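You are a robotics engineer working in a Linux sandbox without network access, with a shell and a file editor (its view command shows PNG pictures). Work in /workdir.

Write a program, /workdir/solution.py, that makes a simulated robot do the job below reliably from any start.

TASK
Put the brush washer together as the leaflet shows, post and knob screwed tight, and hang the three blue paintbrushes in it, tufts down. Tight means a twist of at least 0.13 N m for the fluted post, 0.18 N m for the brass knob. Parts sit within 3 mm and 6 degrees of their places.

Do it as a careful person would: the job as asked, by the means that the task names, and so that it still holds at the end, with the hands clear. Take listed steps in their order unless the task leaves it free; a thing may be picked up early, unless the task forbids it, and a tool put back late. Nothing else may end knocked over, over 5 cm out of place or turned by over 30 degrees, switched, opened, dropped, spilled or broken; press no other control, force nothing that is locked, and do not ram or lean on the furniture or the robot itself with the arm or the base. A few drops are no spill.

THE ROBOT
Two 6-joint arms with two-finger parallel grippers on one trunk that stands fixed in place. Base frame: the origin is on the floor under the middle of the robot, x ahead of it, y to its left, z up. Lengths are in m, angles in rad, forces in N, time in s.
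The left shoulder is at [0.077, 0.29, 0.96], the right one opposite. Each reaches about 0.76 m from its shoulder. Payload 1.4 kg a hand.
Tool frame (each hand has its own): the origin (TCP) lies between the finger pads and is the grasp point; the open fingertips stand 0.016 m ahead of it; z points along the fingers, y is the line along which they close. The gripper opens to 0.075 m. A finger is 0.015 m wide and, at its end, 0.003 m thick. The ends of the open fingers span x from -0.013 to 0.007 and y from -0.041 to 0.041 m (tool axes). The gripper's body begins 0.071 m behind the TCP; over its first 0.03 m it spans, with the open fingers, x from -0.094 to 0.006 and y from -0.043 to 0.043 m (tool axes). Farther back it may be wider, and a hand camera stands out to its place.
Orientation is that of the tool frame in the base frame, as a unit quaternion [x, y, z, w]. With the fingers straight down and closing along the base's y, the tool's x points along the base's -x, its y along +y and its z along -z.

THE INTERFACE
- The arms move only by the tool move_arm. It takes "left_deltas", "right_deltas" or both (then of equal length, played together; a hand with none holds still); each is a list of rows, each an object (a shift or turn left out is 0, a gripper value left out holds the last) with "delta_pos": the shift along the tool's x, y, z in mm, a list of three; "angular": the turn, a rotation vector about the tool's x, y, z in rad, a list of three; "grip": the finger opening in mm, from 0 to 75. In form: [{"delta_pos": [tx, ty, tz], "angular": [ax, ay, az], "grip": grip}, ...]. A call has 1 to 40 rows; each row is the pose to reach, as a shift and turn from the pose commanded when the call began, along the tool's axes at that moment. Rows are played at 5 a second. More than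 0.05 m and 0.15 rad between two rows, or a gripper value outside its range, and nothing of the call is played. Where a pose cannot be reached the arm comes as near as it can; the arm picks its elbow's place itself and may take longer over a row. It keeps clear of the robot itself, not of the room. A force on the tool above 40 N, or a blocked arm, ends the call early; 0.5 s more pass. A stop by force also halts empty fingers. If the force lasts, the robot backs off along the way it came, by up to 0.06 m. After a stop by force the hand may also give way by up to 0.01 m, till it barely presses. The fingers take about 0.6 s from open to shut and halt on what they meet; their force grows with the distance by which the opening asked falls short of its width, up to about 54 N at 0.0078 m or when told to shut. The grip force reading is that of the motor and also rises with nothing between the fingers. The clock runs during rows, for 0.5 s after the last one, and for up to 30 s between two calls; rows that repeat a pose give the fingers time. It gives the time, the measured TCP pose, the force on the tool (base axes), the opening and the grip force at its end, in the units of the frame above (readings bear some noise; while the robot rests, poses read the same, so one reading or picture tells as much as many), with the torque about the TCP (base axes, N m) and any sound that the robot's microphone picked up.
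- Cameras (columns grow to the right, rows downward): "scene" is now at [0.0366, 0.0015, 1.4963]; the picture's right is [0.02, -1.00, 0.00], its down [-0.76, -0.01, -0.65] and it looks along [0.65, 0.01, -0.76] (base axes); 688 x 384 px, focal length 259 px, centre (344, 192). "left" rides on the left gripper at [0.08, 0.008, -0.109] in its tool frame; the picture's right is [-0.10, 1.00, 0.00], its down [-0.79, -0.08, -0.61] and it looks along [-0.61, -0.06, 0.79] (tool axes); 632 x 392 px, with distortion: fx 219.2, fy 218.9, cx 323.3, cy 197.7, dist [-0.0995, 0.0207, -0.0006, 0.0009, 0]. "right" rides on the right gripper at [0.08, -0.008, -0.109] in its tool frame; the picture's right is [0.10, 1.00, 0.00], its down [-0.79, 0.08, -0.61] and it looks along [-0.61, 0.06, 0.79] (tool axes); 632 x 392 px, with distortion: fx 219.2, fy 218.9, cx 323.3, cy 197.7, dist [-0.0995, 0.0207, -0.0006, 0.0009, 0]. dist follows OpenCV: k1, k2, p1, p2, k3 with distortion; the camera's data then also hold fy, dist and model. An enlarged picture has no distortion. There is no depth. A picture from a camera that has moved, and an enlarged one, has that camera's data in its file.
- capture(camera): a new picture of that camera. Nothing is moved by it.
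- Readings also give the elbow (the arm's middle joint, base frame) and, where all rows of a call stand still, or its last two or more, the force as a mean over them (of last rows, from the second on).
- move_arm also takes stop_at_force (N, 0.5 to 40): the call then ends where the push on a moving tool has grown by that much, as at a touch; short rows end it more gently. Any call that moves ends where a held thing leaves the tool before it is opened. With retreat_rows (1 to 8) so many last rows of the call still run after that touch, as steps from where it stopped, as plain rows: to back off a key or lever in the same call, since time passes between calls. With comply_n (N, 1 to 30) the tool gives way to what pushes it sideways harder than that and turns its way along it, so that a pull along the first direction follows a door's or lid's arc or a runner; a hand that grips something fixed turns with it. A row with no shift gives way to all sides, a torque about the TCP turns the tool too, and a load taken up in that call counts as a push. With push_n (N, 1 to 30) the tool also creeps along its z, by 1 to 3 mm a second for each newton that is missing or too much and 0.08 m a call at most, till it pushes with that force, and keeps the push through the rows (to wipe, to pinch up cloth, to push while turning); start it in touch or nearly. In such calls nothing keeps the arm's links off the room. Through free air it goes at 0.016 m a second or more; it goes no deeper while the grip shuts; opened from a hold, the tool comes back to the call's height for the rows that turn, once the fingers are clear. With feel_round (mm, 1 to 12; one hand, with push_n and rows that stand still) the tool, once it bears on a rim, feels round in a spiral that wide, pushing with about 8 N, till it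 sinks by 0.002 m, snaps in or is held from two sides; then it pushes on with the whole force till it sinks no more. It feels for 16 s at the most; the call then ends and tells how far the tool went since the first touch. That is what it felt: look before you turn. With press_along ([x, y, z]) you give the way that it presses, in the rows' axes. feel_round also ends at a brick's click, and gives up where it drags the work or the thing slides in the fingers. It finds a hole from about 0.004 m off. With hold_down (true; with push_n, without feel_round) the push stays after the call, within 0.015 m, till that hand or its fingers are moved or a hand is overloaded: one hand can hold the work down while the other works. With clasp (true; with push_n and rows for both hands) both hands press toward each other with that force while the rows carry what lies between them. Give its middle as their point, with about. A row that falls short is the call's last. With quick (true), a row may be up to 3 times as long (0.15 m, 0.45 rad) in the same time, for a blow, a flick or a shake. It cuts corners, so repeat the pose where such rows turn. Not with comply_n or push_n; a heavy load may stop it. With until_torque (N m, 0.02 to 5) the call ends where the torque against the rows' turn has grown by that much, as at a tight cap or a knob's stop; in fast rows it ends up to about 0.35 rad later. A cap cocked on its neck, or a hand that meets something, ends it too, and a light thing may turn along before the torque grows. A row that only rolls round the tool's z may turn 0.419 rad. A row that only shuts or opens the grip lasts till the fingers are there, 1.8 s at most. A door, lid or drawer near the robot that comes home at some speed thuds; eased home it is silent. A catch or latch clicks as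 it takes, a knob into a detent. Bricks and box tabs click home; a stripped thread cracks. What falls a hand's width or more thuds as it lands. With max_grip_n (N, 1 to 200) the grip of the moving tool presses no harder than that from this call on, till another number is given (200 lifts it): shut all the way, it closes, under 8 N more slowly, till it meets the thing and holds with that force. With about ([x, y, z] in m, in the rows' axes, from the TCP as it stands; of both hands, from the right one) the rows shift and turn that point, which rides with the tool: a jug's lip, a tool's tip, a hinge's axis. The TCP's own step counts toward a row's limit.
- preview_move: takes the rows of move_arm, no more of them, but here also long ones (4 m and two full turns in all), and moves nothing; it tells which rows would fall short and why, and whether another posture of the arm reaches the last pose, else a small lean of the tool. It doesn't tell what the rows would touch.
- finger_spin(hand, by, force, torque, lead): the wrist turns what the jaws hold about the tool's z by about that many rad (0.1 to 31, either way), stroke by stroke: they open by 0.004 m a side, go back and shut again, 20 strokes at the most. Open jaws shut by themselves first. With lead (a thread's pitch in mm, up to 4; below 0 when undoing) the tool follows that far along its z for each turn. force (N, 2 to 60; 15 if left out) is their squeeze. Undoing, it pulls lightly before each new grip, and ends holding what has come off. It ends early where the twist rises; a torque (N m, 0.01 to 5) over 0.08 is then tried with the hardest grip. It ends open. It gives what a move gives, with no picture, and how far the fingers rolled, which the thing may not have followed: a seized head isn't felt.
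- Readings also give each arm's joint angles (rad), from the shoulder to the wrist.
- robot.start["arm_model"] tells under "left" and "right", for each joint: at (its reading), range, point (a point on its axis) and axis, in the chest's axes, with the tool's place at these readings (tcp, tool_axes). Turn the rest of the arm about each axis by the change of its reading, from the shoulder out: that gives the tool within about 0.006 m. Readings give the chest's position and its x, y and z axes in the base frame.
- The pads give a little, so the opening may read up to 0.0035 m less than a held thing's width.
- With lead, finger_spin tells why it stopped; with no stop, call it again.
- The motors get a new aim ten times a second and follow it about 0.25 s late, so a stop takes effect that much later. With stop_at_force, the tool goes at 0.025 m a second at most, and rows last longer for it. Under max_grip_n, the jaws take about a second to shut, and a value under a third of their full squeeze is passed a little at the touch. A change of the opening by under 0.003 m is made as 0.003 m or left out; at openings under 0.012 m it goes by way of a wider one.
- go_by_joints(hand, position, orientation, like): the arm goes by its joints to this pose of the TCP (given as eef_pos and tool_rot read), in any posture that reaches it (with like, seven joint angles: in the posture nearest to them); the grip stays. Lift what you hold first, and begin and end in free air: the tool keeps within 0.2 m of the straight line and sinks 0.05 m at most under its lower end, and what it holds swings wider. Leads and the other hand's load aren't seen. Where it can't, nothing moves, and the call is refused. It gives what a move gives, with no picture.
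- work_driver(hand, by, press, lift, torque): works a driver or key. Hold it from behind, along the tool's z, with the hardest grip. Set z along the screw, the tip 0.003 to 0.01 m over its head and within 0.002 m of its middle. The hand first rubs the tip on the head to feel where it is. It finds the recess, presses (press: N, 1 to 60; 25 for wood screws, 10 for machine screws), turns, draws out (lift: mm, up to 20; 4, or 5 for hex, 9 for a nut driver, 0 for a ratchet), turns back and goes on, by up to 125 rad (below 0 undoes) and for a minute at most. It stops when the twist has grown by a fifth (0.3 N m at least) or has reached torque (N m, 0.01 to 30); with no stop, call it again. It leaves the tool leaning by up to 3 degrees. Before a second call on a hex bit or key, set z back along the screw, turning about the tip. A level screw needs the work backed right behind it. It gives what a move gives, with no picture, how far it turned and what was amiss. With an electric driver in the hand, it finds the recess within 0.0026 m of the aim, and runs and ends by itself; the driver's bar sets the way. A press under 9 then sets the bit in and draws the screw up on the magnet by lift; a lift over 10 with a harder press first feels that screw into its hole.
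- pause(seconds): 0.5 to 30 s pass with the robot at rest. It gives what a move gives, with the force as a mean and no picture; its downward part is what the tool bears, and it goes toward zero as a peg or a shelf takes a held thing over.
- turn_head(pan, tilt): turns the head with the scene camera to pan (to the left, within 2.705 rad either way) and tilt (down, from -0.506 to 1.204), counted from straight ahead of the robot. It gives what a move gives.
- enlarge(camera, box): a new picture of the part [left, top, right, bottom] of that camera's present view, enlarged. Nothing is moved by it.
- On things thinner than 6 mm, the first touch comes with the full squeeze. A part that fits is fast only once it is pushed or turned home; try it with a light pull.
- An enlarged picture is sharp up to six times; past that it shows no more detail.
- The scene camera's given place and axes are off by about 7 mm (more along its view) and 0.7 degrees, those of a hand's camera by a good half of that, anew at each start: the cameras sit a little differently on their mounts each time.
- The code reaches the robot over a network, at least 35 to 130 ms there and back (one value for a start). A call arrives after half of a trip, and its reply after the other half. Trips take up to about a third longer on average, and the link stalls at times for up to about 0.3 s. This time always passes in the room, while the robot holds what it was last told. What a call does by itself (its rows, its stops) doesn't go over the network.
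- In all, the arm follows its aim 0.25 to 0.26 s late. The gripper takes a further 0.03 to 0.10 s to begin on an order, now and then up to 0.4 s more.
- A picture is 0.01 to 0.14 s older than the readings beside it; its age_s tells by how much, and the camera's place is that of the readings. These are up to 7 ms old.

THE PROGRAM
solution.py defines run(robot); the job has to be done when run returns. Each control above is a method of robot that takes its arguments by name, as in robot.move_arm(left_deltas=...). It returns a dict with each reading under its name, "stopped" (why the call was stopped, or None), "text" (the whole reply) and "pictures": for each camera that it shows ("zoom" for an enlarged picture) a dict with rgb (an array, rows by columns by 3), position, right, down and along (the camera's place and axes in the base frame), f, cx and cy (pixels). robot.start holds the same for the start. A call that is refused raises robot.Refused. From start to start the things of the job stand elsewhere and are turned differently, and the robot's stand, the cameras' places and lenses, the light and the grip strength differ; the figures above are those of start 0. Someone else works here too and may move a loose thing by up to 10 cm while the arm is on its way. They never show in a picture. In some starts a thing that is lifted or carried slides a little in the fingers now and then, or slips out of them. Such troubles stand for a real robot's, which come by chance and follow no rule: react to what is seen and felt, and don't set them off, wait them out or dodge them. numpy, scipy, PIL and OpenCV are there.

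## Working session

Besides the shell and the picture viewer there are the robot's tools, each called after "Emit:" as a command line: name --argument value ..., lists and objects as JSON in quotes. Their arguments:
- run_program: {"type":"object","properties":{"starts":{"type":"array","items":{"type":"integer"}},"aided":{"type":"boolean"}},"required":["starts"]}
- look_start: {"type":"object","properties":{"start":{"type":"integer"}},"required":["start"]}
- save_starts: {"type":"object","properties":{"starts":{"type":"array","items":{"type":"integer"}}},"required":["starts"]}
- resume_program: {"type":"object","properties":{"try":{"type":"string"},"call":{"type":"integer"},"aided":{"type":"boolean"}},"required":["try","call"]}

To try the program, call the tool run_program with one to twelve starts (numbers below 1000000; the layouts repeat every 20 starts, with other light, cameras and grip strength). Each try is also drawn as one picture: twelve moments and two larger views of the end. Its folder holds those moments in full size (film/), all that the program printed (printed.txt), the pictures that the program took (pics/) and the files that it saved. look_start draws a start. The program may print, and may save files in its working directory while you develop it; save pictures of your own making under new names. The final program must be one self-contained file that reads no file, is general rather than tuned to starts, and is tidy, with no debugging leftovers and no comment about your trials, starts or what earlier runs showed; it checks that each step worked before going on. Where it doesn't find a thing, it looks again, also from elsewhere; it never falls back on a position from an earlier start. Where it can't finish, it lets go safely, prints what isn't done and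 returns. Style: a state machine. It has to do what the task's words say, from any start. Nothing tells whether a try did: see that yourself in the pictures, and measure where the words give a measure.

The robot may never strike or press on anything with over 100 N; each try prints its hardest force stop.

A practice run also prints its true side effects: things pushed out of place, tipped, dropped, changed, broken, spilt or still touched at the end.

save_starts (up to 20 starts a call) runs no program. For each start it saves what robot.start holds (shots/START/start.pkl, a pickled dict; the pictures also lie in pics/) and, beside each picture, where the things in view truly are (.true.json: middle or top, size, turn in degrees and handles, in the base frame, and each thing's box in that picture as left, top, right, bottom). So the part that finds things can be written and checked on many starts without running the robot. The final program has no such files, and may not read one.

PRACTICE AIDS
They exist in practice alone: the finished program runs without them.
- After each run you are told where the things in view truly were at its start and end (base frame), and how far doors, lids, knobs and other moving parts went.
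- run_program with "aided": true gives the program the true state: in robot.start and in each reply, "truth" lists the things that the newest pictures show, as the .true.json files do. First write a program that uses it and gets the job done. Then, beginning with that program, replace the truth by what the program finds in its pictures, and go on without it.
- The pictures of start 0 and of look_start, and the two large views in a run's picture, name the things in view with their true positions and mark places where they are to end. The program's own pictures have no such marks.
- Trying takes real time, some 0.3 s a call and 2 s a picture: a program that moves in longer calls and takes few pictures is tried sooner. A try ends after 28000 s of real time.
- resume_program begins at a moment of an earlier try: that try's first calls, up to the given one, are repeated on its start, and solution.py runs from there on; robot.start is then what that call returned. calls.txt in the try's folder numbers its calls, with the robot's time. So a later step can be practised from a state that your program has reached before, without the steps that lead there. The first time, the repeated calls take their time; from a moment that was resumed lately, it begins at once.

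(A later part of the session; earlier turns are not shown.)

```bash
cd /workdir && ls -la . src tools runs && wc -l src/*.py tools/*.py && cat tools/build.sh
```

```text
.:
total 96
drwxr-xr-x 10 agent agent  4096 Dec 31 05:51 .
drwxr-xr-x 22 root  root   4096 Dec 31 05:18 ..
drwxr-xr-x  2 agent agent  4096 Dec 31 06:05 __pycache__
drwxr-xr-x  2 agent agent  4096 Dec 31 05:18 pics
drwxr-xr-x 10 agent agent  4096 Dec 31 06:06 runs
drwxr-xr-x 22 agent agent  4096 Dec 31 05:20 shots
-rw-r--r--  1 agent agent 56570 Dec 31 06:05 solution.py
drwxr-xr-x  2 agent agent  4096 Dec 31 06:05 src
drwxr-xr-x  3 agent agent  4096 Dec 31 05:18 start0
drwxr-xr-x  2 agent agent  4096 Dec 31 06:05 tools
drwxr-xr-x  2 agent agent  4096 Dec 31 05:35 v

runs:
total 40
drwxr-xr-x 10 agent agent 4096 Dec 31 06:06 .
drwxr-xr-x 10 agent agent 4096 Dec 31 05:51 ..
drwxr-xr-x  4 agent agent 4096 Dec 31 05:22 002_start0
drwxr-xr-x  4 agent agent 4096 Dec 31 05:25 003_start7
drwxr-xr-x  4 agent agent 4096 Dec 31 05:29 004_start2
drwxr-xr-x  4 agent agent 4096 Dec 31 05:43 005_start4
drwxr-xr-x  5 agent agent 4096 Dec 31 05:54 006_start12
drwxr-xr-x  5 agent agent 4096 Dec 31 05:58 007_start12
drwxr-xr-x  5 agent agent 4096 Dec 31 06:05 008_start12
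drwxr-xr-x  5 agent agent 4096 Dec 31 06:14 009_start12

src:
total 108
drwxr-xr-x  2 agent agent  4096 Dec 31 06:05 .
drwxr-xr-x 10 agent agent  4096 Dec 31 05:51 ..
-rw-r--r--  1 agent agent  2862 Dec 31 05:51 a_head.py
-rw-r--r--  1 agent agent  4193 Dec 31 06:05 b2_parts.py
-rw-r--r--  1 agent agent  5090 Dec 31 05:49 b_shapes.py
-rw-r--r--  1 agent agent 11382 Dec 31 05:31 c_vision.py
-rw-r--r--  1 agent agent 11135 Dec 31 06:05 d_arm.py
-rw-r--r--  1 agent agent  2072 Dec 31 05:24 e1.py
-rw-r--r--  1 agent agent  2636 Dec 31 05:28 e2.py
-rw-r--r--  1 agent agent  2605 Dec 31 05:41 e3.py
-rw-r--r--  1 agent agent  3545 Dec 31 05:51 e_bench.py
-rw-r--r--  1 agent agent  3669 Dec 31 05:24 explib.py
-rw-r--r--  1 agent agent  6266 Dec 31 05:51 f_plan.py
-rw-r--r--  1 agent agent  6527 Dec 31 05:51 g_job.py
-rw-r--r--  1 agent agent  1689 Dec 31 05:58 x1.py
-rw-r--r--  1 agent agent  1079 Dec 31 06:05 x2.py
-rw-r--r--  1 agent agent   774 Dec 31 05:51 y_stub.py
-rw-r--r--  1 agent agent  4425 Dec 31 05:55 z_dev.py

tools:
total 112
drwxr-xr-x  2 agent agent 4096 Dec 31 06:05 .
drwxr-xr-x 10 agent agent 4096 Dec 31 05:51 ..
-rwxr-xr-x  1 agent agent  365 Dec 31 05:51 build.sh
-rw-r--r--  1 agent agent 1029 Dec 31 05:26 cal0.py
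-rw-r--r--  1 agent agent  901 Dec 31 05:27 cal1.py
-rw-r--r--  1 agent agent  786 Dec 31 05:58 calls.py
-rw-r--r--  1 agent agent 2249 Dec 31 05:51 dev.py
-rw-r--r--  1 agent agent 2658 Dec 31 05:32 dims.py
-rw-r--r--  1 agent agent 1163 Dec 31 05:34 dims1.py
-rw-r--r--  1 agent agent 6561 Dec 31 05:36 dims2.py
-rw-r--r--  1 agent agent  941 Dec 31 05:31 fing.py
-rw-r--r--  1 agent agent 1750 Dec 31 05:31 fing2.py
-rw-r--r--  1 agent agent  900 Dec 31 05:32 fing3.py
-rw-r--r--  1 agent agent 1084 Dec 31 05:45 fric.py
-rw-r--r--  1 agent agent 2405 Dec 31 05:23 kin.py
-rw-r--r--  1 agent agent 1513 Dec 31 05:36 kinerr.py
-rw-r--r--  1 agent agent 1075 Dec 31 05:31 lib.py
-rw-r--r--  1 agent agent  701 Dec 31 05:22 mont.py
-rw-r--r--  1 agent agent  873 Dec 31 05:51 see.py
-rw-r--r--  1 agent agent  731 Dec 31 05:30 show.py
-rw-r--r--  1 agent agent 1089 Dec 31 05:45 slab.py
-rw-r--r--  1 agent agent  957 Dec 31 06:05 stiff.py
-rw-r--r--  1 agent agent  952 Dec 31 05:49 t1.py
-rw-r--r--  1 agent agent 1022 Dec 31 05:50 t2.py
-rw-r--r--  1 agent agent  607 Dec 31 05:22 truths.py
-rw-r--r--  1 agent agent 5385 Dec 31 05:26 vis0.py
   101 src/a_head.py
    62 src/b2_parts.py
   108 src/b_shapes.py
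   218 src/c_vision.py
   197 src/d_arm.py
    37 src/e1.py
    45 src/e2.py
    43 src/e3.py
    75 src/e_bench.py
    65 src/explib.py
   111 src/f_plan.py
   136 src/g_job.py
    26 src/x1.py
    20 src/x2.py
    12 src/y_stub.py
    79 src/z_dev.py
    20 tools/cal0.py
    15 tools/cal1.py
     8 tools/calls.py
    40 tools/dev.py
    42 tools/dims.py
    17 tools/dims1.py
    82 tools/dims2.py
    18 tools/fing.py
    28 tools/fing2.py
    15 tools/fing3.py
    23 tools/fric.py
    45 tools/kin.py
    21 tools/kinerr.py
    17 tools/lib.py
    17 tools/mont.py
    13 tools/see.py
    13 tools/show.py
    14 tools/slab.py
    16 tools/stiff.py
    13 tools/t1.py
    17 tools/t2.py
    10 tools/truths.py
    97 tools/vis0.py
  1936 total
#!/bin/bash
# build.sh 'OPT dict' [extra files]   |   build.sh final
cd /workdir
CORE=$(ls src/[a-h]_*.py src/b2_parts.py | sed 's/b2_/b~/' | LC_ALL=C sort | sed 's/b~/b2_/')
if [ "$1" = final ]; then cat $CORE > solution.py; else
O="$1"; shift; { cat $CORE; echo; echo "OPT = dict($O)"; cat src/z_dev.py "$@"; } > solution.py; fi
python3 -m py_compile solution.py
```

```bash
cd /workdir && cat src/a_head.py src/b_shapes.py src/b2_parts.py
```

```text
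import collections
import itertools

import cv2
import numpy as np
from scipy.linalg import block_diag
from scipy.spatial import ConvexHull
from scipy.spatial.distance import cdist
from scipy.spatial.transform import Rotation

MM = 0.001
DEG = np.pi / 180
X, Y, Z = np.eye(3)


# ---------------------------------------------------------------------------------------------
# Poses (4 x 4 matrices) and twists (shift and rotation vector about a pose's own origin)
# ---------------------------------------------------------------------------------------------

def rot(vector):
    return cv2.Rodrigues(np.asarray(vector, float))[0]


def rotvec(matrix):
    return Rotation.from_matrix(matrix).as_rotvec()


def pose(position=(0, 0, 0), axes=np.eye(3)):
    out = np.eye(4)
    out[:3, :3], out[:3, 3] = axes, position
    return out


def inverse(frame):
    return pose(-frame[:3, :3].T @ frame[:3, 3], frame[:3, :3].T)


def carry(frame, points):
    return np.asarray(points, float) @ frame[:3, :3].T + frame[:3, 3]


def shifted(frame, shift):
    return pose(frame[:3, 3] + shift, frame[:3, :3])


def twisted(frame, twist):
    return pose(frame[:3, 3] + twist[:3], rot(twist[3:]) @ frame[:3, :3])


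def twist_to(goal, frame):
    return np.r_[goal[:3, 3] - frame[:3, 3], rotvec(goal[:3, :3] @ frame[:3, :3].T)]


def swung(frame, point, vector):
    """The pose turned by a rotation vector about a point."""
    return pose(point, rot(vector)) @ shifted(frame, -np.asarray(point))


def norm(vector):
    return np.linalg.norm(vector, axis=-1)


def unit(vector):
    return vector / (norm(vector)[..., None] + 1e-12)


def turn_between(start, end):
    """The shortest rotation vector that takes one direction to another."""
    axis = np.cross(start, end)
    return unit(axis) * np.arctan2(norm(axis), start @ end)


def slant(frame):
    """The angle between a pose's z and the vertical."""
    return np.arccos(np.clip(frame[2, 2], -1, 1))


def spread(shift, turn):
    """A twist covariance from standard deviations in mm and degrees (one number or three each)."""
    return np.diag(np.r_[np.ones(3) * shift * MM, np.ones(3) * turn * DEG] ** 2 + 1e-12)


def hinge(axis, angles, point=np.zeros(3)):
    """Poses that turn space about a line, one for each angle."""
    cross = np.cross(np.eye(3), axis)
    angles = np.asarray(angles, float)[..., None, None]
    out = np.tile(np.eye(4), angles.shape)
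    out[..., :3, :3] += np.sin(angles) * cross + (1 - np.cos(angles)) * (cross @ cross)
    out[..., :3, 3] = point - out[..., :3, :3] @ point
    return out


def angle_about(axis, start, end):
    along = (start @ axis) * (end @ axis)
    return np.arctan2(np.cross(start, end) @ axis, (start * end).sum(-1) - along)


def carry_each(frames, points):
    return points @ np.swapaxes(frames[..., :3, :3], -1, -2) + frames[..., None, :3, 3]


# ---------------------------------------------------------------------------------------------
# Shapes (sizes in mm)
# ---------------------------------------------------------------------------------------------

class Lathed:
    """A shape that is round about its z.

    rings:  circular edges (z, radius) or (z, radius, x, y)
    walls:  cones (z0, radius0, z1, radius1) whose two side lines show
    solids: tubes (z0, z1, inner radius, outer radius) that hide what lies behind them
    """

    def __init__(self, rings, walls, solids, tolerance=0.15):
        self.walls, self.solids = np.array(walls) * MM, np.array(solids) * MM
        self.tolerance = tolerance * MM
        self.height, self.radius = self.solids[:, 1].max(), self.solids[:, 3].max()
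        self.skin = np.array([(x, y, z) for z0, z1, _, outer in self.solids
                              for z in np.linspace(z0, z1, 2 + int((z1 - z0) / 0.015))
                              for x, y in around(outer, 4 + int(outer / 0.003))])
        self.rings = []
        for z, radius, *middle in rings:
            angles = np.linspace(0, 2 * np.pi, int(12 + 4 * radius), endpoint=False)
            out = np.c_[np.cos(angles), np.sin(angles), 0 * angles]
            self.rings.append(((radius * out + [*(middle or (0, 0)), z]) * MM, np.cross(Z, out)))

    def edges(self, eye):
        """Points, tangents and edge numbers of the outline as seen from a point."""
        curves = list(self.rings)
        for (z0, r0, z1, r1), side in itertools.product(self.walls, (-1, 1)):
            cosine = (r0 + (r1 - r0) * (eye[2] - z0) / (z1 - z0)) / max(norm(eye[:2]), 1e-6)
            if abs(cosine) < 0.95:
                angle = np.arctan2(eye[1], eye[0]) + side * np.arccos(cosine)
                out = np.array([np.cos(angle), np.sin(angle), 0])
                curves.append(segment(r0 * out + z0 * Z, r1 * out + z1 * Z, MM))
        return joined(curves)

    def hides(self, points, eye, own):
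        """Which points are hidden from the eye; the shape's own edges get the benefit of doubt."""
        margin = -0.3 * MM if own else 0.6 * MM
        rays = eye - points
        rise = np.where(np.abs(rays[:, 2]) < 1e-9, 1e-9, rays[:, 2])
        closest = -(points[:, :2] * rays[:, :2]).sum(1) / (norm(rays[:, :2]) ** 2 + 1e-12)
        hidden = np.zeros(len(points), bool)
        for z0, z1, inner, outer in self.solids:
            ends = np.sort([(z0 - margin - points[:, 2]) / rise, (z1 + margin - points[:, 2]) / rise], 0)
            enter, leave = np.clip(ends, 0, 1)
            radii = norm(points[:, :2] + np.array([enter, leave, np.clip(closest, enter, leave)])[..., None]
                         * rays[:, :2])
            hidden |= (leave > enter) & (radii.min(0) < outer + margin) & (radii.max(0) > inner - margin)
        return hidden

    def distance(self, points):
        radius, z = norm(points[..., :2])[..., None], points[..., 2:]
        z0, z1, inner, outer = self.solids.T
        aside = np.maximum(radius - outer, np.where(inner > 0, inner - radius, -1))
        along = np.maximum(z0 - z, z - z1)
        return (np.hypot(aside.clip(0), along.clip(0)) + np.maximum(aside, along).clip(None, 0)).min(-1)


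class Faceted:
    """A shape with straight edges (pairs of points) and convex blocks (lists of corners)."""

    def __init__(self, lines, blocks, step, tolerance=0.15, margin=1.0):
        self.tolerance, self.margin = tolerance * MM, margin * MM
        self.lines = [segment(*np.array(line) * MM, step * MM) for line in lines]
        self.blocks = [np.unique(ConvexHull(np.array(block) * MM).equations.round(6), axis=0) for block in blocks]

    def edges(self, eye):
        return joined(self.lines)

    def hides(self, points, eye, own):
        hidden = np.zeros(len(points), bool)
        for planes in self.blocks:
            outside = points @ planes[:, :3].T + planes[:, 3] - (-0.3 * MM if own else self.margin)
            rate = (eye - points) @ planes[:, :3].T
            crossing = -outside / np.where(np.abs(rate) < 1e-12, 1e-12, rate)
            enter = np.where(rate < 0, crossing, 0).max(1).clip(0, None)
            hidden |= enter < np.where(rate >= 0, crossing, 1).min(1).clip(None, 1)
        return hidden

    def distance(self, points):
        return np.min([(points @ planes[:, :3].T + planes[:, 3]).max(-1) for planes in self.blocks], 0)


def segment(start, end, step):
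    count = max(3, int(norm(end - start) / step))
    shares = (np.arange(count)[:, None] + 0.5) / count
    return start + shares * (end - start), np.tile(unit(end - start), (count, 1))


def joined(curves):
    labels = [np.full(len(points), k) for k, (points, _) in enumerate(curves)]
    return (*map(np.vstack, zip(*curves)), np.concatenate(labels))


def around(radius, count, phase=0.0):
    angles = phase + 2 * np.pi * np.arange(count) / count
    return np.c_[radius * np.cos(angles), radius * np.sin(angles)]


def box(xs, ys, zs):
    return list(itertools.product(xs, ys, zs))


def loop(corners):
    return list(zip(corners, corners[1:] + corners[:1]))


BOARD_CORNERS = [(165, 430), (165, -430), (-165, -430), (-165, 430)]
BOARD = Faceted(loop([(x, y, 0) for x, y in BOARD_CORNERS]) + loop([(x, y, -12) for x, y in BOARD_CORNERS]),
                [box((-165, 165), (-430, 430), (-12, 0))], step=2.5, tolerance=0.2, margin=-5)
POT = Lathed(rings=[(46.2, 53.9), (46.2, 56.55), (51.2, 3), (18.2, 12), (12.3, 52.5), (1.8, 57.6)],
             walls=[(2, 58.05, 43, 58.05), (19, 4, 49, 4)],
             solids=[(0, 44, 54, 57.7), (44, 45.6, 54.2, 56.4), (0, 9, 0, 57), (0, 17.7, 0, 11.8), (0, 50, 0, 3.9)])
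SIEVE = Lathed(rings=[(3.1, 47.8), (23, 10.3), (23, 4.35)], walls=[(4, 11, 21, 11)],
               solids=[(0.3, 2.8, 0, 47.7), (0, 22.6, 4.5, 10.8)])
POST = Lathed(rings=[(59.4, 9.65), (91.1, 2.9), (13.3, 10), (0.3, 9.8)],
              walls=[(1, 10, 12, 10), (14, 9.92, 59, 9.92), (62, 3.9, 89, 3.9)],
              solids=[(0, 59.5, 0, 9.6), (0, 90, 0, 3.8)])
HOLES = around(34.05, 3)
DISC = Lathed(rings=[(6, 46), (0.7, 46), (21.1, 11.45), (21, 4.4)] + [(6.1, 5.63, x, y) for x, y in HOLES],
              walls=[(7, 11.8, 20, 11.8)], solids=[(0.3, 5.7, 0, 45.8), (0, 20.7, 4.6, 11.5)])
KNOB = Lathed(rings=[(0.8, 13.65), (14, 13.5)], walls=[(1, 13.9, 12, 13.9)], solids=[(0, 13.8, 0, 13.4), (0, 16, 0, 8)])
BRUSH = Lathed(rings=[(23.9, 3.1), (52.2, 4), (66.1, 7.4), (103.1, 5.25)],
               walls=[(1, 0.8, 10, 2.9), (10, 2.9, 18, 3.95), (25, 2.95, 51, 4.05), (53, 4.1, 65, 4.3),
                      (67, 7.97, 98, 7.97), (99.5, 7.25, 103.5, 5.25), (105, 5.03, 169, 2.54)],
               solids=[(0, 10, 0, 1), (10, 52, 0, 3), (52, 66, 0, 4.1), (66.3, 99, 0, 7.8), (99, 130, 0, 4),
                       (130, 171, 0, 2.4)])


def finger_shape(side):
    """One finger, about the middle of its pad, in tool axes."""
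    lines = [((6.52, 21, -43.5), (6.97, 7.56, -13)), ((6.97, 7.56, -13), (7.35, 2.45, 13)),
             ((6.76, 2.4, 14), (6.76, 0.4, 14)), ((5.1, 0, 14.5), (-6.8, 0, 14.7)),
             ((-6.8, 0, 14.7), (-32.4, 0.7, -19))]
    waist = box((7, -28), (0, 7.6), [-13])
    blocks = [box((7.3, -6.8), (0, 2.4), [14.6]) + waist, waist + box((6.5, -62), (0, 25), [-50]),
              box((6.5, -94), (0, 27), (-45, -70))]
    return Faceted(np.array(lines) * [1, side, 1], np.array(blocks) * [1, side, 1], step=0.5, tolerance=0.1)


FINGERS = {side: finger_shape(side) for side in (-1, 1)}
PALM = Faceted([], [box((-94, 8), (-48, 48), (-59, -101)), box((-78, -12), (-33, 33), (-100, -280))], step=1)
FINGER_BALLS = MM * np.array([(x, thick / 2, z, max(thick / 2, 2.5))
                              for z, back, thick in ((13.3, -8, 3), (8, -13, 4), (2, -17, 5), (-5, -22, 6.5),
                                                     (-13, -28, 8), (-23, -37, 13), (-35, -49, 19), (-54, -94, 29))
                              for x in np.linspace(back + thick / 2, 7 - thick / 2, 4 + int(z < 5))])
HAND_BALLS = MM * np.array([(x, y, -80, 27) for x in (-74, -43, -12) for y in (-26, 0, 26)]
                           + [(-45, 0, -125, 40), (-45, 0, -165, 44), (-82, 0, -108, 22)]
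                           + [(10, 0, -130, 18), (35, 3, -132, 18), (60, 6, -130, 18), (86, 8, -117, 27)])
DOWN = pose(axes=np.diag([-1, 1, -1]))
MIDDLE = pose([0.4, 0, 0.8])
LEVER = np.array([1, 1, 1, 0.1, 0.1, 0.1])
LEAST_BEND = 0.2
JOINT_STIFFNESS = np.array([80, 80, 80, 10, 10, 10])


TRUNK = Faceted([], [box((-200, 162), (-445, 445), (770, 862)), box((-60, 60), (-60, 60), (860, 1500))], step=1)
LEAFLET_ZONE = Faceted([], [box((178, 500), (-380, 380), [-12]) + box((355, 500), (-380, 380), [260])], step=1)
TABLE = Faceted([], [box((-900, 900), (-900, 900), (-300, -12))], step=1)
REST = Lathed(rings=[], walls=[], solids=[(0, 15, 0, 8)])

Kind = collections.namedtuple("Kind", "name shape waist width squeeze entry seat torque")
KINDS = [Kind("sieve", SIEVE, 3 * MM, 22 * MM, 30, 51 * MM, 18 * MM, None),
         Kind("post", POST, 35 * MM, 20 * MM, 30, 51 * MM, 41 * MM, 0.13),
         Kind("disc", DISC, 6 * MM, 23.5 * MM, 30, 132 * MM, 101 * MM, None),
         Kind("knob", KNOB, 0.5 * MM, 28 * MM, 30, 132 * MM, 122 * MM, 0.18),
         *[Kind("brush", BRUSH, 77 * MM, 16 * MM, 20, 107 * MM, 41 * MM, None)] * 3]
```

```bash
cd /workdir && cat src/c_vision.py
```

```text
# ---------------------------------------------------------------------------------------------
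# Pictures, and the fitting of outlines to their edges
# ---------------------------------------------------------------------------------------------

class Body:
    """A frame, with or without a shape, whose pose is given relative to a parent frame."""

    def __init__(self, local, shape=None, parent=None, name=""):
        self.local, self.shape, self.parent, self.name = local, shape, parent, name

    @property
    def base(self):
        return np.eye(4) if self.parent is None else self.parent.world

    @property
    def world(self):
        return self.base @ self.local

    @property
    def position(self):
        return self.world[:3, 3]

    def rides_on(self, other):
        return self is other or (self.parent is not None and self.parent.rides_on(other))

    def put(self, world, parent=None):
        self.parent = parent
        self.local = inverse(self.base) @ world


def camera_pose(picture):
    left, _, right = np.linalg.svd(np.array([picture["right"], picture["down"], picture["along"]]).T)
    return pose(picture["position"], left @ right)


class View:
    """A picture and the camera frame that it was taken from."""

    def __init__(self, picture, camera):
        self.camera = camera
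        self.rgb = np.asarray(picture["rgb"])
        self.size = np.array(self.rgb.shape[1::-1])
        self.focal = np.array([picture["f"], picture.get("fy", picture["f"])])
        self.centre = np.array([picture["cx"], picture["cy"]]) - 0.5
        self.distortion = picture.get("dist")
        self.smooth = cv2.GaussianBlur(self.rgb.astype(np.float32), (0, 0), 0.8)
        self.grain = 0.15 + float(np.median(norm(np.diff(self.smooth[::4], axis=1))))

    def project(self, points):
        """Pixels of points in the base frame; what is behind the camera lands far outside."""
        local = carry(inverse(self.camera.world), points)
        flat = local[..., :2] / np.maximum(local[..., 2:], 1e-3)
        if self.distortion is not None:
            k1, k2, p1, p2, k3 = self.distortion
            x, y = np.moveaxis(np.clip(flat, -4, 4), -1, 0)
            r2 = x * x + y * y
            gain = 1 + r2 * (k1 + r2 * (k2 + r2 * k3))
            flat = np.stack([x * gain + 2 * p1 * x * y + p2 * (r2 + 2 * x * x),
                             y * gain + 2 * p2 * x * y + p1 * (r2 + 2 * y * y)], -1)
        return np.where(local[..., 2:] > 0.02, flat * self.focal + self.centre, -1e4)

    def on_level(self, pixels, height):
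        """Where the rays of pixels meet a level plane (for pictures without distortion)."""
        flat = (np.atleast_2d(pixels) - self.centre) / self.focal
        frame = self.camera.world
        rays = np.c_[flat, np.ones(len(flat))] @ frame[:3, :3].T
        return frame[:3, 3] + rays * (height - frame[2, 3]) / np.minimum(rays[:, 2:], -1e-3)

    def shows(self, pixels, margin=3):
        return ((pixels >= margin) & (pixels <= self.size - 1 - margin)).all(-1)

    def sample(self, pixels, image=None):
        """Interpolated values at a two-dimensional array of pixels."""
        return cv2.remap(self.smooth if image is None else image, pixels.astype(np.float32), None,
                         cv2.INTER_LINEAR, borderMode=cv2.BORDER_REPLICATE)

    def edges_across(self, pixels, normals, reach, keep=6):
        """Offsets (px) and strengths (0 to 1) of the best edges on a line through each pixel."""
        steps = np.arange(-np.ceil(reach.max()) - 1, np.ceil(reach.max()) + 1.1, 0.5)
        line = pixels[:, None] + steps[:, None] * normals[:, None]
        along = (normals[:, ::-1] * [-1, 1])[:, None]
        strips = [self.sample(line + side * along) for side in (-2, 0, 2)]
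        mean = sum(strips) / 3
        slope = norm(mean[:, 2:] - mean[:, :-2])
        askew = norm(strips[2] - strips[0])[:, 2:-2] / 4
        before, here, after = slope[:, :-2], slope[:, 1:-1], slope[:, 2:]
        offsets = steps[2:-2] + 0.25 * (before - after) / np.minimum(before - 2 * here + after, -1e-6)
        clear = np.maximum(here - 1.5 * askew - 0.7 * self.grain, 0)
        strength = clear / (clear + 1.5 * self.grain + 0.02 * mean[:, 2:-2].mean(-1))
        strength *= (here >= before) & (here > after) & self.shows(line[:, 2:-2], 2)
        strength *= np.abs(steps[2:-2]) <= reach[:, None]
        best = np.argsort(-strength, axis=1)[:, :keep]
        strength = np.take_along_axis(strength, best, 1)
        return np.where(strength > 0, np.take_along_axis(offsets, best, 1), 1e3), strength


def outline(view, body, blockers, spacing=7):
    """The visible edge points of a body in a view: points, pixels, normals and edge numbers."""
    eye, frame = view.camera.position, body.world
    points, tangents, labels = body.shape.edges(carry(inverse(frame), eye))
    points, tangents = carry(frame, points), tangents @ frame[:3, :3].T
    pixels = view.project(points)
    length = np.cumsum(np.minimum(norm(np.diff(pixels, axis=0, prepend=1e4)), spacing)) // spacing
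    keep = np.flatnonzero((np.diff(length, prepend=-1) > 0) & view.shows(pixels))
    for other in blockers:
        if len(keep):
            back = inverse(other.world)
            keep = keep[~other.shape.hides(carry(back, points[keep]), carry(back, eye), other is body)]
    along = unit(view.project(points[keep] + 1e-4 * tangents[keep]) - pixels[keep])
    return points[keep], pixels[keep], along[:, ::-1] * [-1, 1], labels[keep]


class Fit:
    """Moves some frames until the outlines of bodies lie on the edges in the views.

    `loose` maps each frame that may move to the covariance of its twist, in its parent's axes.
    Afterwards `support` tells for each body which share of its outline was met by an edge,
    `seen` how many outline points were in view, and `covariance` how sure each frame now is.
    """

    def __init__(self, views, bodies, loose, blockers, rounds=(1, 0.4, 0.1, 0)):
        self.views, self.bodies, self.blockers = views, bodies, blockers
        self.frames = list(loose)
        self.prior = block_diag(*loose.values())
        self.stiffness = np.linalg.inv(self.prior)
        self.random = np.random.default_rng(0)
        self.support, self.seen = dict.fromkeys(bodies, 0.0), dict.fromkeys(bodies, 0)
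        self.covariance, self.score = dict(loose), 0.0
        anchors = [frame.local for frame in self.frames]
        for scale in rounds:
            self.drift = np.concatenate([twist_to(f.local, a) for f, a in zip(self.frames, anchors)])
            if not self._gather(scale):
                return
            guesses = self._guess(scale) if scale else [np.zeros(len(self.drift))]
            steps = np.array([self._polish(guess) for guess in guesses])
            scores = self._rate(steps)
            step, self.score = steps[scores.argmax()], scores.max()
            for frame, twist in zip(self.frames, step.reshape(-1, 6)):
                frame.local = twisted(frame.local, twist)
        self._report(step)

    def _gather(self, scale):
        """Collects outline points, how they move with each frame, and the edges near them."""
        rows = []
        for view, (number, body) in itertools.product(self.views, enumerate(self.bodies)):
            points, pixels, normals, labels = outline(view, body, self.blockers)
            if len(points) < 3:
                continue
            pull = np.stack([((view.project(points + 1e-5 * axis) - pixels) * normals).sum(1) / 1e-5
                             for axis in (X, Y, Z)], 1)
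            columns = []
            for frame in self.frames:
                axes = frame.base[:3, :3] * (int(body.rides_on(frame)) - int(view.camera.rides_on(frame)))
                columns += [pull @ axes, np.cross(points - frame.position, pull) @ axes]
            slopes = np.hstack(columns)
            blur = np.hypot(0.55, body.shape.tolerance * norm(pull))
            doubt = scale * np.sqrt(((slopes @ self.prior) * slopes).sum(1))
            offsets, strengths = view.edges_across(pixels, normals, np.minimum(3 * (doubt + blur), 60))
            weights = np.minimum(1, np.sqrt(12 / np.bincount(labels)[labels]))
            rows.append((slopes, blur, offsets, strengths, weights, np.full(len(points), number)))
        if rows:
            (self.slopes, self.blur, self.offsets, self.strengths,
             self.weights, self.owners) = map(np.concatenate, zip(*rows))
        return bool(rows) and self.strengths.any()

    def _match(self, steps, widen=1.0):
        """For each step, outline point and nearby edge: the miss in pixels and the agreement."""
        miss = self.offsets - (steps @ self.slopes.T)[..., None]
        return miss, self.strengths / (1 + (miss / (1.5 * widen * self.blur[:, None])) ** 2) ** 2

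    def _rate(self, steps, widen=1.0):
        total = steps + self.drift
        strain = ((total @ self.stiffness) * total).sum(1)
        return self._match(steps, widen)[1].max(-1) @ self.weights - 0.5 * strain

    def _guess(self, scale, count=200, keep=5):
        """Draws poses by pinning random outline points to random edges; returns the best."""
        means = np.zeros((count, len(self.drift)))
        covariances = np.tile(self.prior * scale ** 2, (count, 1, 1))
        chance = self.strengths.max(1) * self.weights * self.slopes.any(1) + 1e-9
        chance /= np.sqrt(np.bincount(self.owners, chance))[self.owners]
        each = np.arange(count)
        for _ in range(8 + len(self.drift)):
            point = self.random.choice(len(chance), count, p=chance / chance.sum())
            slope = self.slopes[point]
            gain = np.einsum("hij,hj->hi", covariances, slope)
            variance = (gain * slope).sum(1) + (1.5 * self.blur[point]) ** 2
            miss = self.offsets[point] - (means * slope).sum(1)[:, None]
            odds = self.strengths[point] ** 2 * np.exp(-0.5 * miss ** 2 / variance[:, None])
            pick = (odds / self.random.exponential(size=odds.shape)).argmax(1)
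            used = (odds[each, pick] > 0.02) / variance
            means += gain * (used * miss[each, pick])[:, None]
            covariances -= used[:, None, None] * gain[:, :, None] * gain[:, None, :]
        return [np.zeros(len(self.drift)), *means[np.argsort(-self._rate(means, 2.0))[:keep]]]

    def _normal_equations(self, step, widen):
        miss, agreement = self._match(step, widen)
        nearest = np.arange(len(miss)), agreement.argmax(1)
        weighted = self.slopes.T * (agreement[nearest] * self.weights / self.blur ** 2)
        return (weighted @ self.slopes + self.stiffness,
                weighted @ miss[nearest] - self.stiffness @ (step + self.drift))

    def _polish(self, step):
        for widen in (3, 2.5, 2, 2, 1.5, 1.5, 1, 1, 1):
            step = step + np.linalg.solve(*self._normal_equations(step, widen))
        return step

    def _report(self, step):
        covariance = np.linalg.inv(self._normal_equations(step, 1)[0])
        for k, frame in enumerate(self.frames):
            self.covariance[frame] = covariance[6 * k:6 * k + 6, 6 * k:6 * k + 6]
        met = self._match(step)[1].max(1) > 0.12
        for number, body in enumerate(self.bodies):
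            own = self.owners == number
            self.seen[body] = int(own.sum())
            self.support[body] = float(met[own].mean()) if own.any() else 0.0
```

```bash
cd /workdir && cat src/d_arm.py
```

```text
# ---------------------------------------------------------------------------------------------
# An arm: its kinematics, what is learned about their errors, and its moves
# ---------------------------------------------------------------------------------------------

class Chain:
    """The nominal kinematics of the six joints; joints and poses may come in whole arrays."""

    def __init__(self, model, chest):
        real = norm(np.array(model["axis"])) > 0.5
        self.zero, self.limits = np.array(model["at"])[real], np.array(model["range"])[real].T
        self.points = carry(chest, model["point"])[real]
        self.axes = unit(np.array(model["axis"])[real] @ chest[:3, :3].T)
        self.tool = chest @ pose(model["tcp"], rot(rotvec(np.array(model["tool_axes"]).T)))
        self.wrist = self.points[5] + self.axes[5] * ((self.points[4] - self.points[5]) @ self.axes[5])
        self.upper, self.fore = np.diff(self.points[1:4], axis=0)
        self.bend = angle_about(self.axes[1], self.upper, self.fore)
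        self.limits[0, 2] = self.zero[2] - self.bend + LEAST_BEND

    def links(self, joints):
        """How each link has moved from the posture of the model."""
        turns = np.moveaxis(joints - self.zero, -1, 0)
        return list(itertools.accumulate(map(hinge, self.axes, turns, self.points), np.matmul))

    def forward(self, joints):
        return self.links(joints)[-1] @ self.tool

    def solve(self, goals):
        """The joints for tool poses; they lie beyond their limits where a pose is out of reach."""
        swing_axis, pitch_axis, _, _, yaw_axis, roll_axis = self.axes
        foot, wrist = self.points[0], np.r_[self.wrist, 1]
        motion = goals @ inverse(self.tool)
        swing = angle_about(swing_axis, self.wrist - foot, (motion @ wrist)[..., :3] - foot)
        motion = hinge(swing_axis, -swing, foot) @ motion
        pitch = angle_about(pitch_axis, roll_axis, motion[..., :3, :3] @ roll_axis)
        reach = (motion @ wrist + hinge(pitch_axis, pitch) @ np.r_[self.points[3] - self.wrist, 0])[..., :3]
        reach -= self.points[1]
        motion = hinge(pitch_axis, -pitch) @ motion
        yaw = angle_about(yaw_axis, roll_axis, motion[..., :3, :3] @ roll_axis)
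        roll = angle_about(roll_axis, yaw_axis, (hinge(yaw_axis, -yaw) @ motion)[..., :3, :3] @ yaw_axis)
        upper, fore = norm(self.upper), norm(self.fore)
        elbow = np.arccos(((norm(reach) ** 2 - upper ** 2 - fore ** 2) / (2 * upper * fore)).clip(-1, 1)) - self.bend
        shoulder = angle_about(pitch_axis, self.upper + hinge(pitch_axis, elbow)[..., :3, :3] @ self.fore, reach)
        return self.zero + np.stack([swing, shoulder, elbow, pitch - shoulder - elbow, yaw, roll], -1)

    def room(self, joints):
        """How far the joints are from the nearest of their limits."""
        return np.minimum(joints - self.limits[0], self.limits[1] - joints).min(-1)

    def lines(self, joints):
        """A point on each joint's axis, and the axes."""
        links = np.stack(self.links(joints), -3)
        points = (links[..., :3, :3] @ self.points[..., None])[..., 0] + links[..., :3, 3]
        return points, (links[..., :3, :3] @ self.axes[..., None])[..., 0]

    def loads(self, joints):
        """A rough figure for the torque that the arm's weight puts on each joint."""
        points, axes = self.lines(joints)
        weights = np.triu(np.tile([0, 6, 11, 9, 3.5, 7], (6, 1)))
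        levers = weights @ points - weights.sum(1)[:, None] * points
        return (axes * np.cross(Z, levers)).sum(-1)


class Arm:
    """One arm. `tool` is the best guess of where the tool truly is, `reading` where the motors say.

    The two differ by `errors`, which a Kalman filter learns from the hand's pictures: joint offsets,
    sag under weight, a twist of the base, a lasting twist of the tool and one that fades with travel.
    """

    FADING = spread(1.0, 0.2)
    PRIOR = block_diag(np.diag(np.array([1, 1, 1, 3, 3, 3]) * DEG) ** 2,
                       np.diag(np.array([0.1, 0.1, 0.15, 0.7, 0.7, 0.1]) * DEG) ** 2,
                       spread(9, 0.7), spread(2, 0.5), FADING)

    def __init__(self, robot, side):
        start = robot.start
        self.robot, self.side, self.outward = robot, side, 1 if side == "left" else -1
        self.chain = Chain(start["arm_model"][side], pose(start["chest position"], np.array(start["chest axes"]).T))
        self.errors, self.doubt = np.zeros(30), self.PRIOR.copy()
        self.tool = Body(np.eye(4), PALM)
        self.fingers = [Body(np.eye(4), FINGERS[sign], self.tool) for sign in (-1, 1)]
        self.read(start)
        self.command, self.learned_at = self.reading, self.joints
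        self.camera = Body(inverse(self.reading) @ camera_pose(start["pictures"][side]), parent=self.tool, name=side)
        self.parked = self.chain.solve(pose([0.2, 0.55 * self.outward, 1.0]) @ hinge(Z, 0.7 * self.outward) @ DOWN)

    def read(self, reply):
        position, turn, self.force, self.moment, self.opening = (
            np.array(reply[f"{self.side}_{name}"])
            for name in ("eef_pos", "tool_rot", "contact_force", "moment", "opening"))
        self.reading = pose(position, Rotation.from_quat(turn).as_matrix())
        self.joints = self.chain.solve(self.reading)
        self.tool.local = self.true_pose(self.joints)
        for sign, finger in zip((-1, 1), self.fingers):
            finger.local = pose(sign * self.opening / 2 * Y)

    def _terms(self, errors):
        offsets, sag, base, lasting, fading = errors.reshape(5, 6)
        return offsets, sag, twisted(MIDDLE, base) @ inverse(MIDDLE), twisted(np.eye(4), lasting + fading)

    def true_pose(self, joints, change=0.0):
        offsets, sag, base, tool = self._terms(self.errors + change)
        return base @ self.chain.forward(joints + offsets + sag * self.chain.loads(joints)) @ tool

    def joints_for(self, goals):
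        offsets, sag, base, tool = self._terms(self.errors)
        joints = self.chain.solve(inverse(base) @ goals @ inverse(tool)) - offsets
        return joints - sag * self.chain.loads(joints - sag * self.chain.loads(joints))

    def _sensitivity(self):
        here = self.true_pose(self.joints)
        return np.array([twist_to(self.true_pose(self.joints, step), here) for step in 1e-5 * np.eye(30)]).T / 1e-5

    def forecast(self):
        """Brings the filter up to the present posture and returns the covariance of the tool's pose."""
        keep = np.r_[np.ones(24), np.full(6, np.exp(-norm(self.joints - self.learned_at) / 0.4))]
        self.errors, self.doubt = keep * self.errors, np.outer(keep, keep) * self.doubt
        self.doubt[24:, 24:] += (1.15 - keep[-1] ** 2) * self.FADING
        self.learned_at, self.tool.local = self.joints, self.true_pose(self.joints)
        slopes = self._sensitivity()
        return slopes @ self.doubt @ slopes.T

    def learn(self, covariance):
        """Takes over the pose to which a fit has moved the tool, with the covariance that it left."""
        slopes = self._sensitivity()
        before = slopes @ self.doubt @ slopes.T
        gain = self.doubt @ slopes.T @ np.linalg.inv(before)
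        for _ in range(3):
            self.errors += gain @ twist_to(self.tool.local, self.true_pose(self.joints))
        self.doubt -= gain @ (before - covariance) @ gain.T

    def balls(self, joints, opening):
        """Centres and radii of balls that cover the hand and the arm, for one or many postures."""
        fingers = [FINGER_BALLS * [1, sign, 1, 1] + [0, sign * opening / 2, 0, 0] for sign in (-1, 1)]
        hand = np.vstack([*fingers, HAND_BALLS * [1, self.outward, 1, 1]])
        links, points = self.chain.links(joints), self.chain.points
        limbs = [carry_each(links[k], np.linspace(points[k + 1], points[k], count, endpoint=False))
                 for k, count in ((1, 4), (2, 6), (3, 1))]
        centres = np.concatenate([carry_each(self.true_pose(joints), hand[:, :3]), *limbs], -2)
        return centres, np.r_[hand[:, 3], np.full(11, 0.048)]

    def play(self, commands, opening=None, **options):
        """Sends poses in the motors' terms as rows; returns why the call was stopped, if it was."""
        grip = {} if opening is None else {"grip": float(opening / MM)}
        for first in range(0, len(commands), 40):
            batch = commands[first:first + 40]
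            rows = [{"delta_pos": (step[:3, 3] / MM).tolist(), "angular": rotvec(step[:3, :3]).tolist(), **grip}
                    for step in inverse(self.command) @ batch]
            reply = self.robot.move_arm(**{f"{self.side}_deltas": rows}, **options)
            self.read(reply)
            if reply["stopped"]:
                passed = np.concatenate([between(a, b, 10) for a, b in zip([self.command, *batch], batch)])
                self.command = min(passed, key=lambda frame: norm(twist_to(frame, self.reading) * LEVER))
                return reply["stopped"]
            self.command = batch[-1]
        return None

    def follow(self, route, pace=1.0):
        """Goes through a list of postures, gathering and losing speed gently."""
        postures = np.concatenate([np.linspace(a, b, 30) for a, b in zip([self.joints, *route], route)])
        poses = self.chain.forward(postures)
        steps = np.array([twist_to(b, a) for a, b in zip(poses, poses[1:])])
        rows = np.r_[0, np.cumsum(np.maximum(norm(steps[:, :3]) / 0.026, norm(steps[:, 3:]) / 0.085))] / pace
        times = rows[-1] * np.sin(np.linspace(0, np.pi / 2, int(rows[-1]) + 4)[1:]) ** 2
        return self.play(self.chain.forward(np.array([np.interp(times, rows, joint) for joint in postures.T]).T))

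    def aim(self, goal, press=0.0):
        """The command that has the tool truly at a pose, its pads pressing down with some force."""
        joints = self.joints_for(goal)
        points, axes = self.chain.lines(joints)
        levers = np.cross(axes, carry(self.chain.forward(joints), PAD) - points)[:, 2]
        return self.chain.forward(joints - press * levers / JOINT_STIFFNESS)

    def glide(self, goal, step=6 * MM, press=0.0, **options):
        """Goes straight to a true pose."""
        end = self.aim(goal, press)
        count = int(norm(twist_to(end, self.command) * LEVER) / step) + 1
        return self.play([*between(self.command, end, count), end], **options)

    def settle(self, goal, tolerance, point=np.zeros(3), tries=6):
        """Nudges the tool until it has a true pose, judged at a point given in its own frame."""
        for _ in range(tries):
            miss = twist_to(goal @ pose(point), self.tool.world @ pose(point))
            if norm(miss * [1, 1, 0.6, 0.04, 0.04, 0.02]) < tolerance:
                return
            end = twisted(self.command @ pose(point), 0.8 * miss.clip(-0.01, 0.01)) @ pose(-point)
            self.play([*between(self.command, end, 2), end])

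    def grip(self, opening, force=200):
        self.play([self.command] * 2, opening, max_grip_n=force)


def between(start, end, count):
    twist = twist_to(end, start)
    return [twisted(start, twist * (k + 1) / count) for k in range(count)]
```

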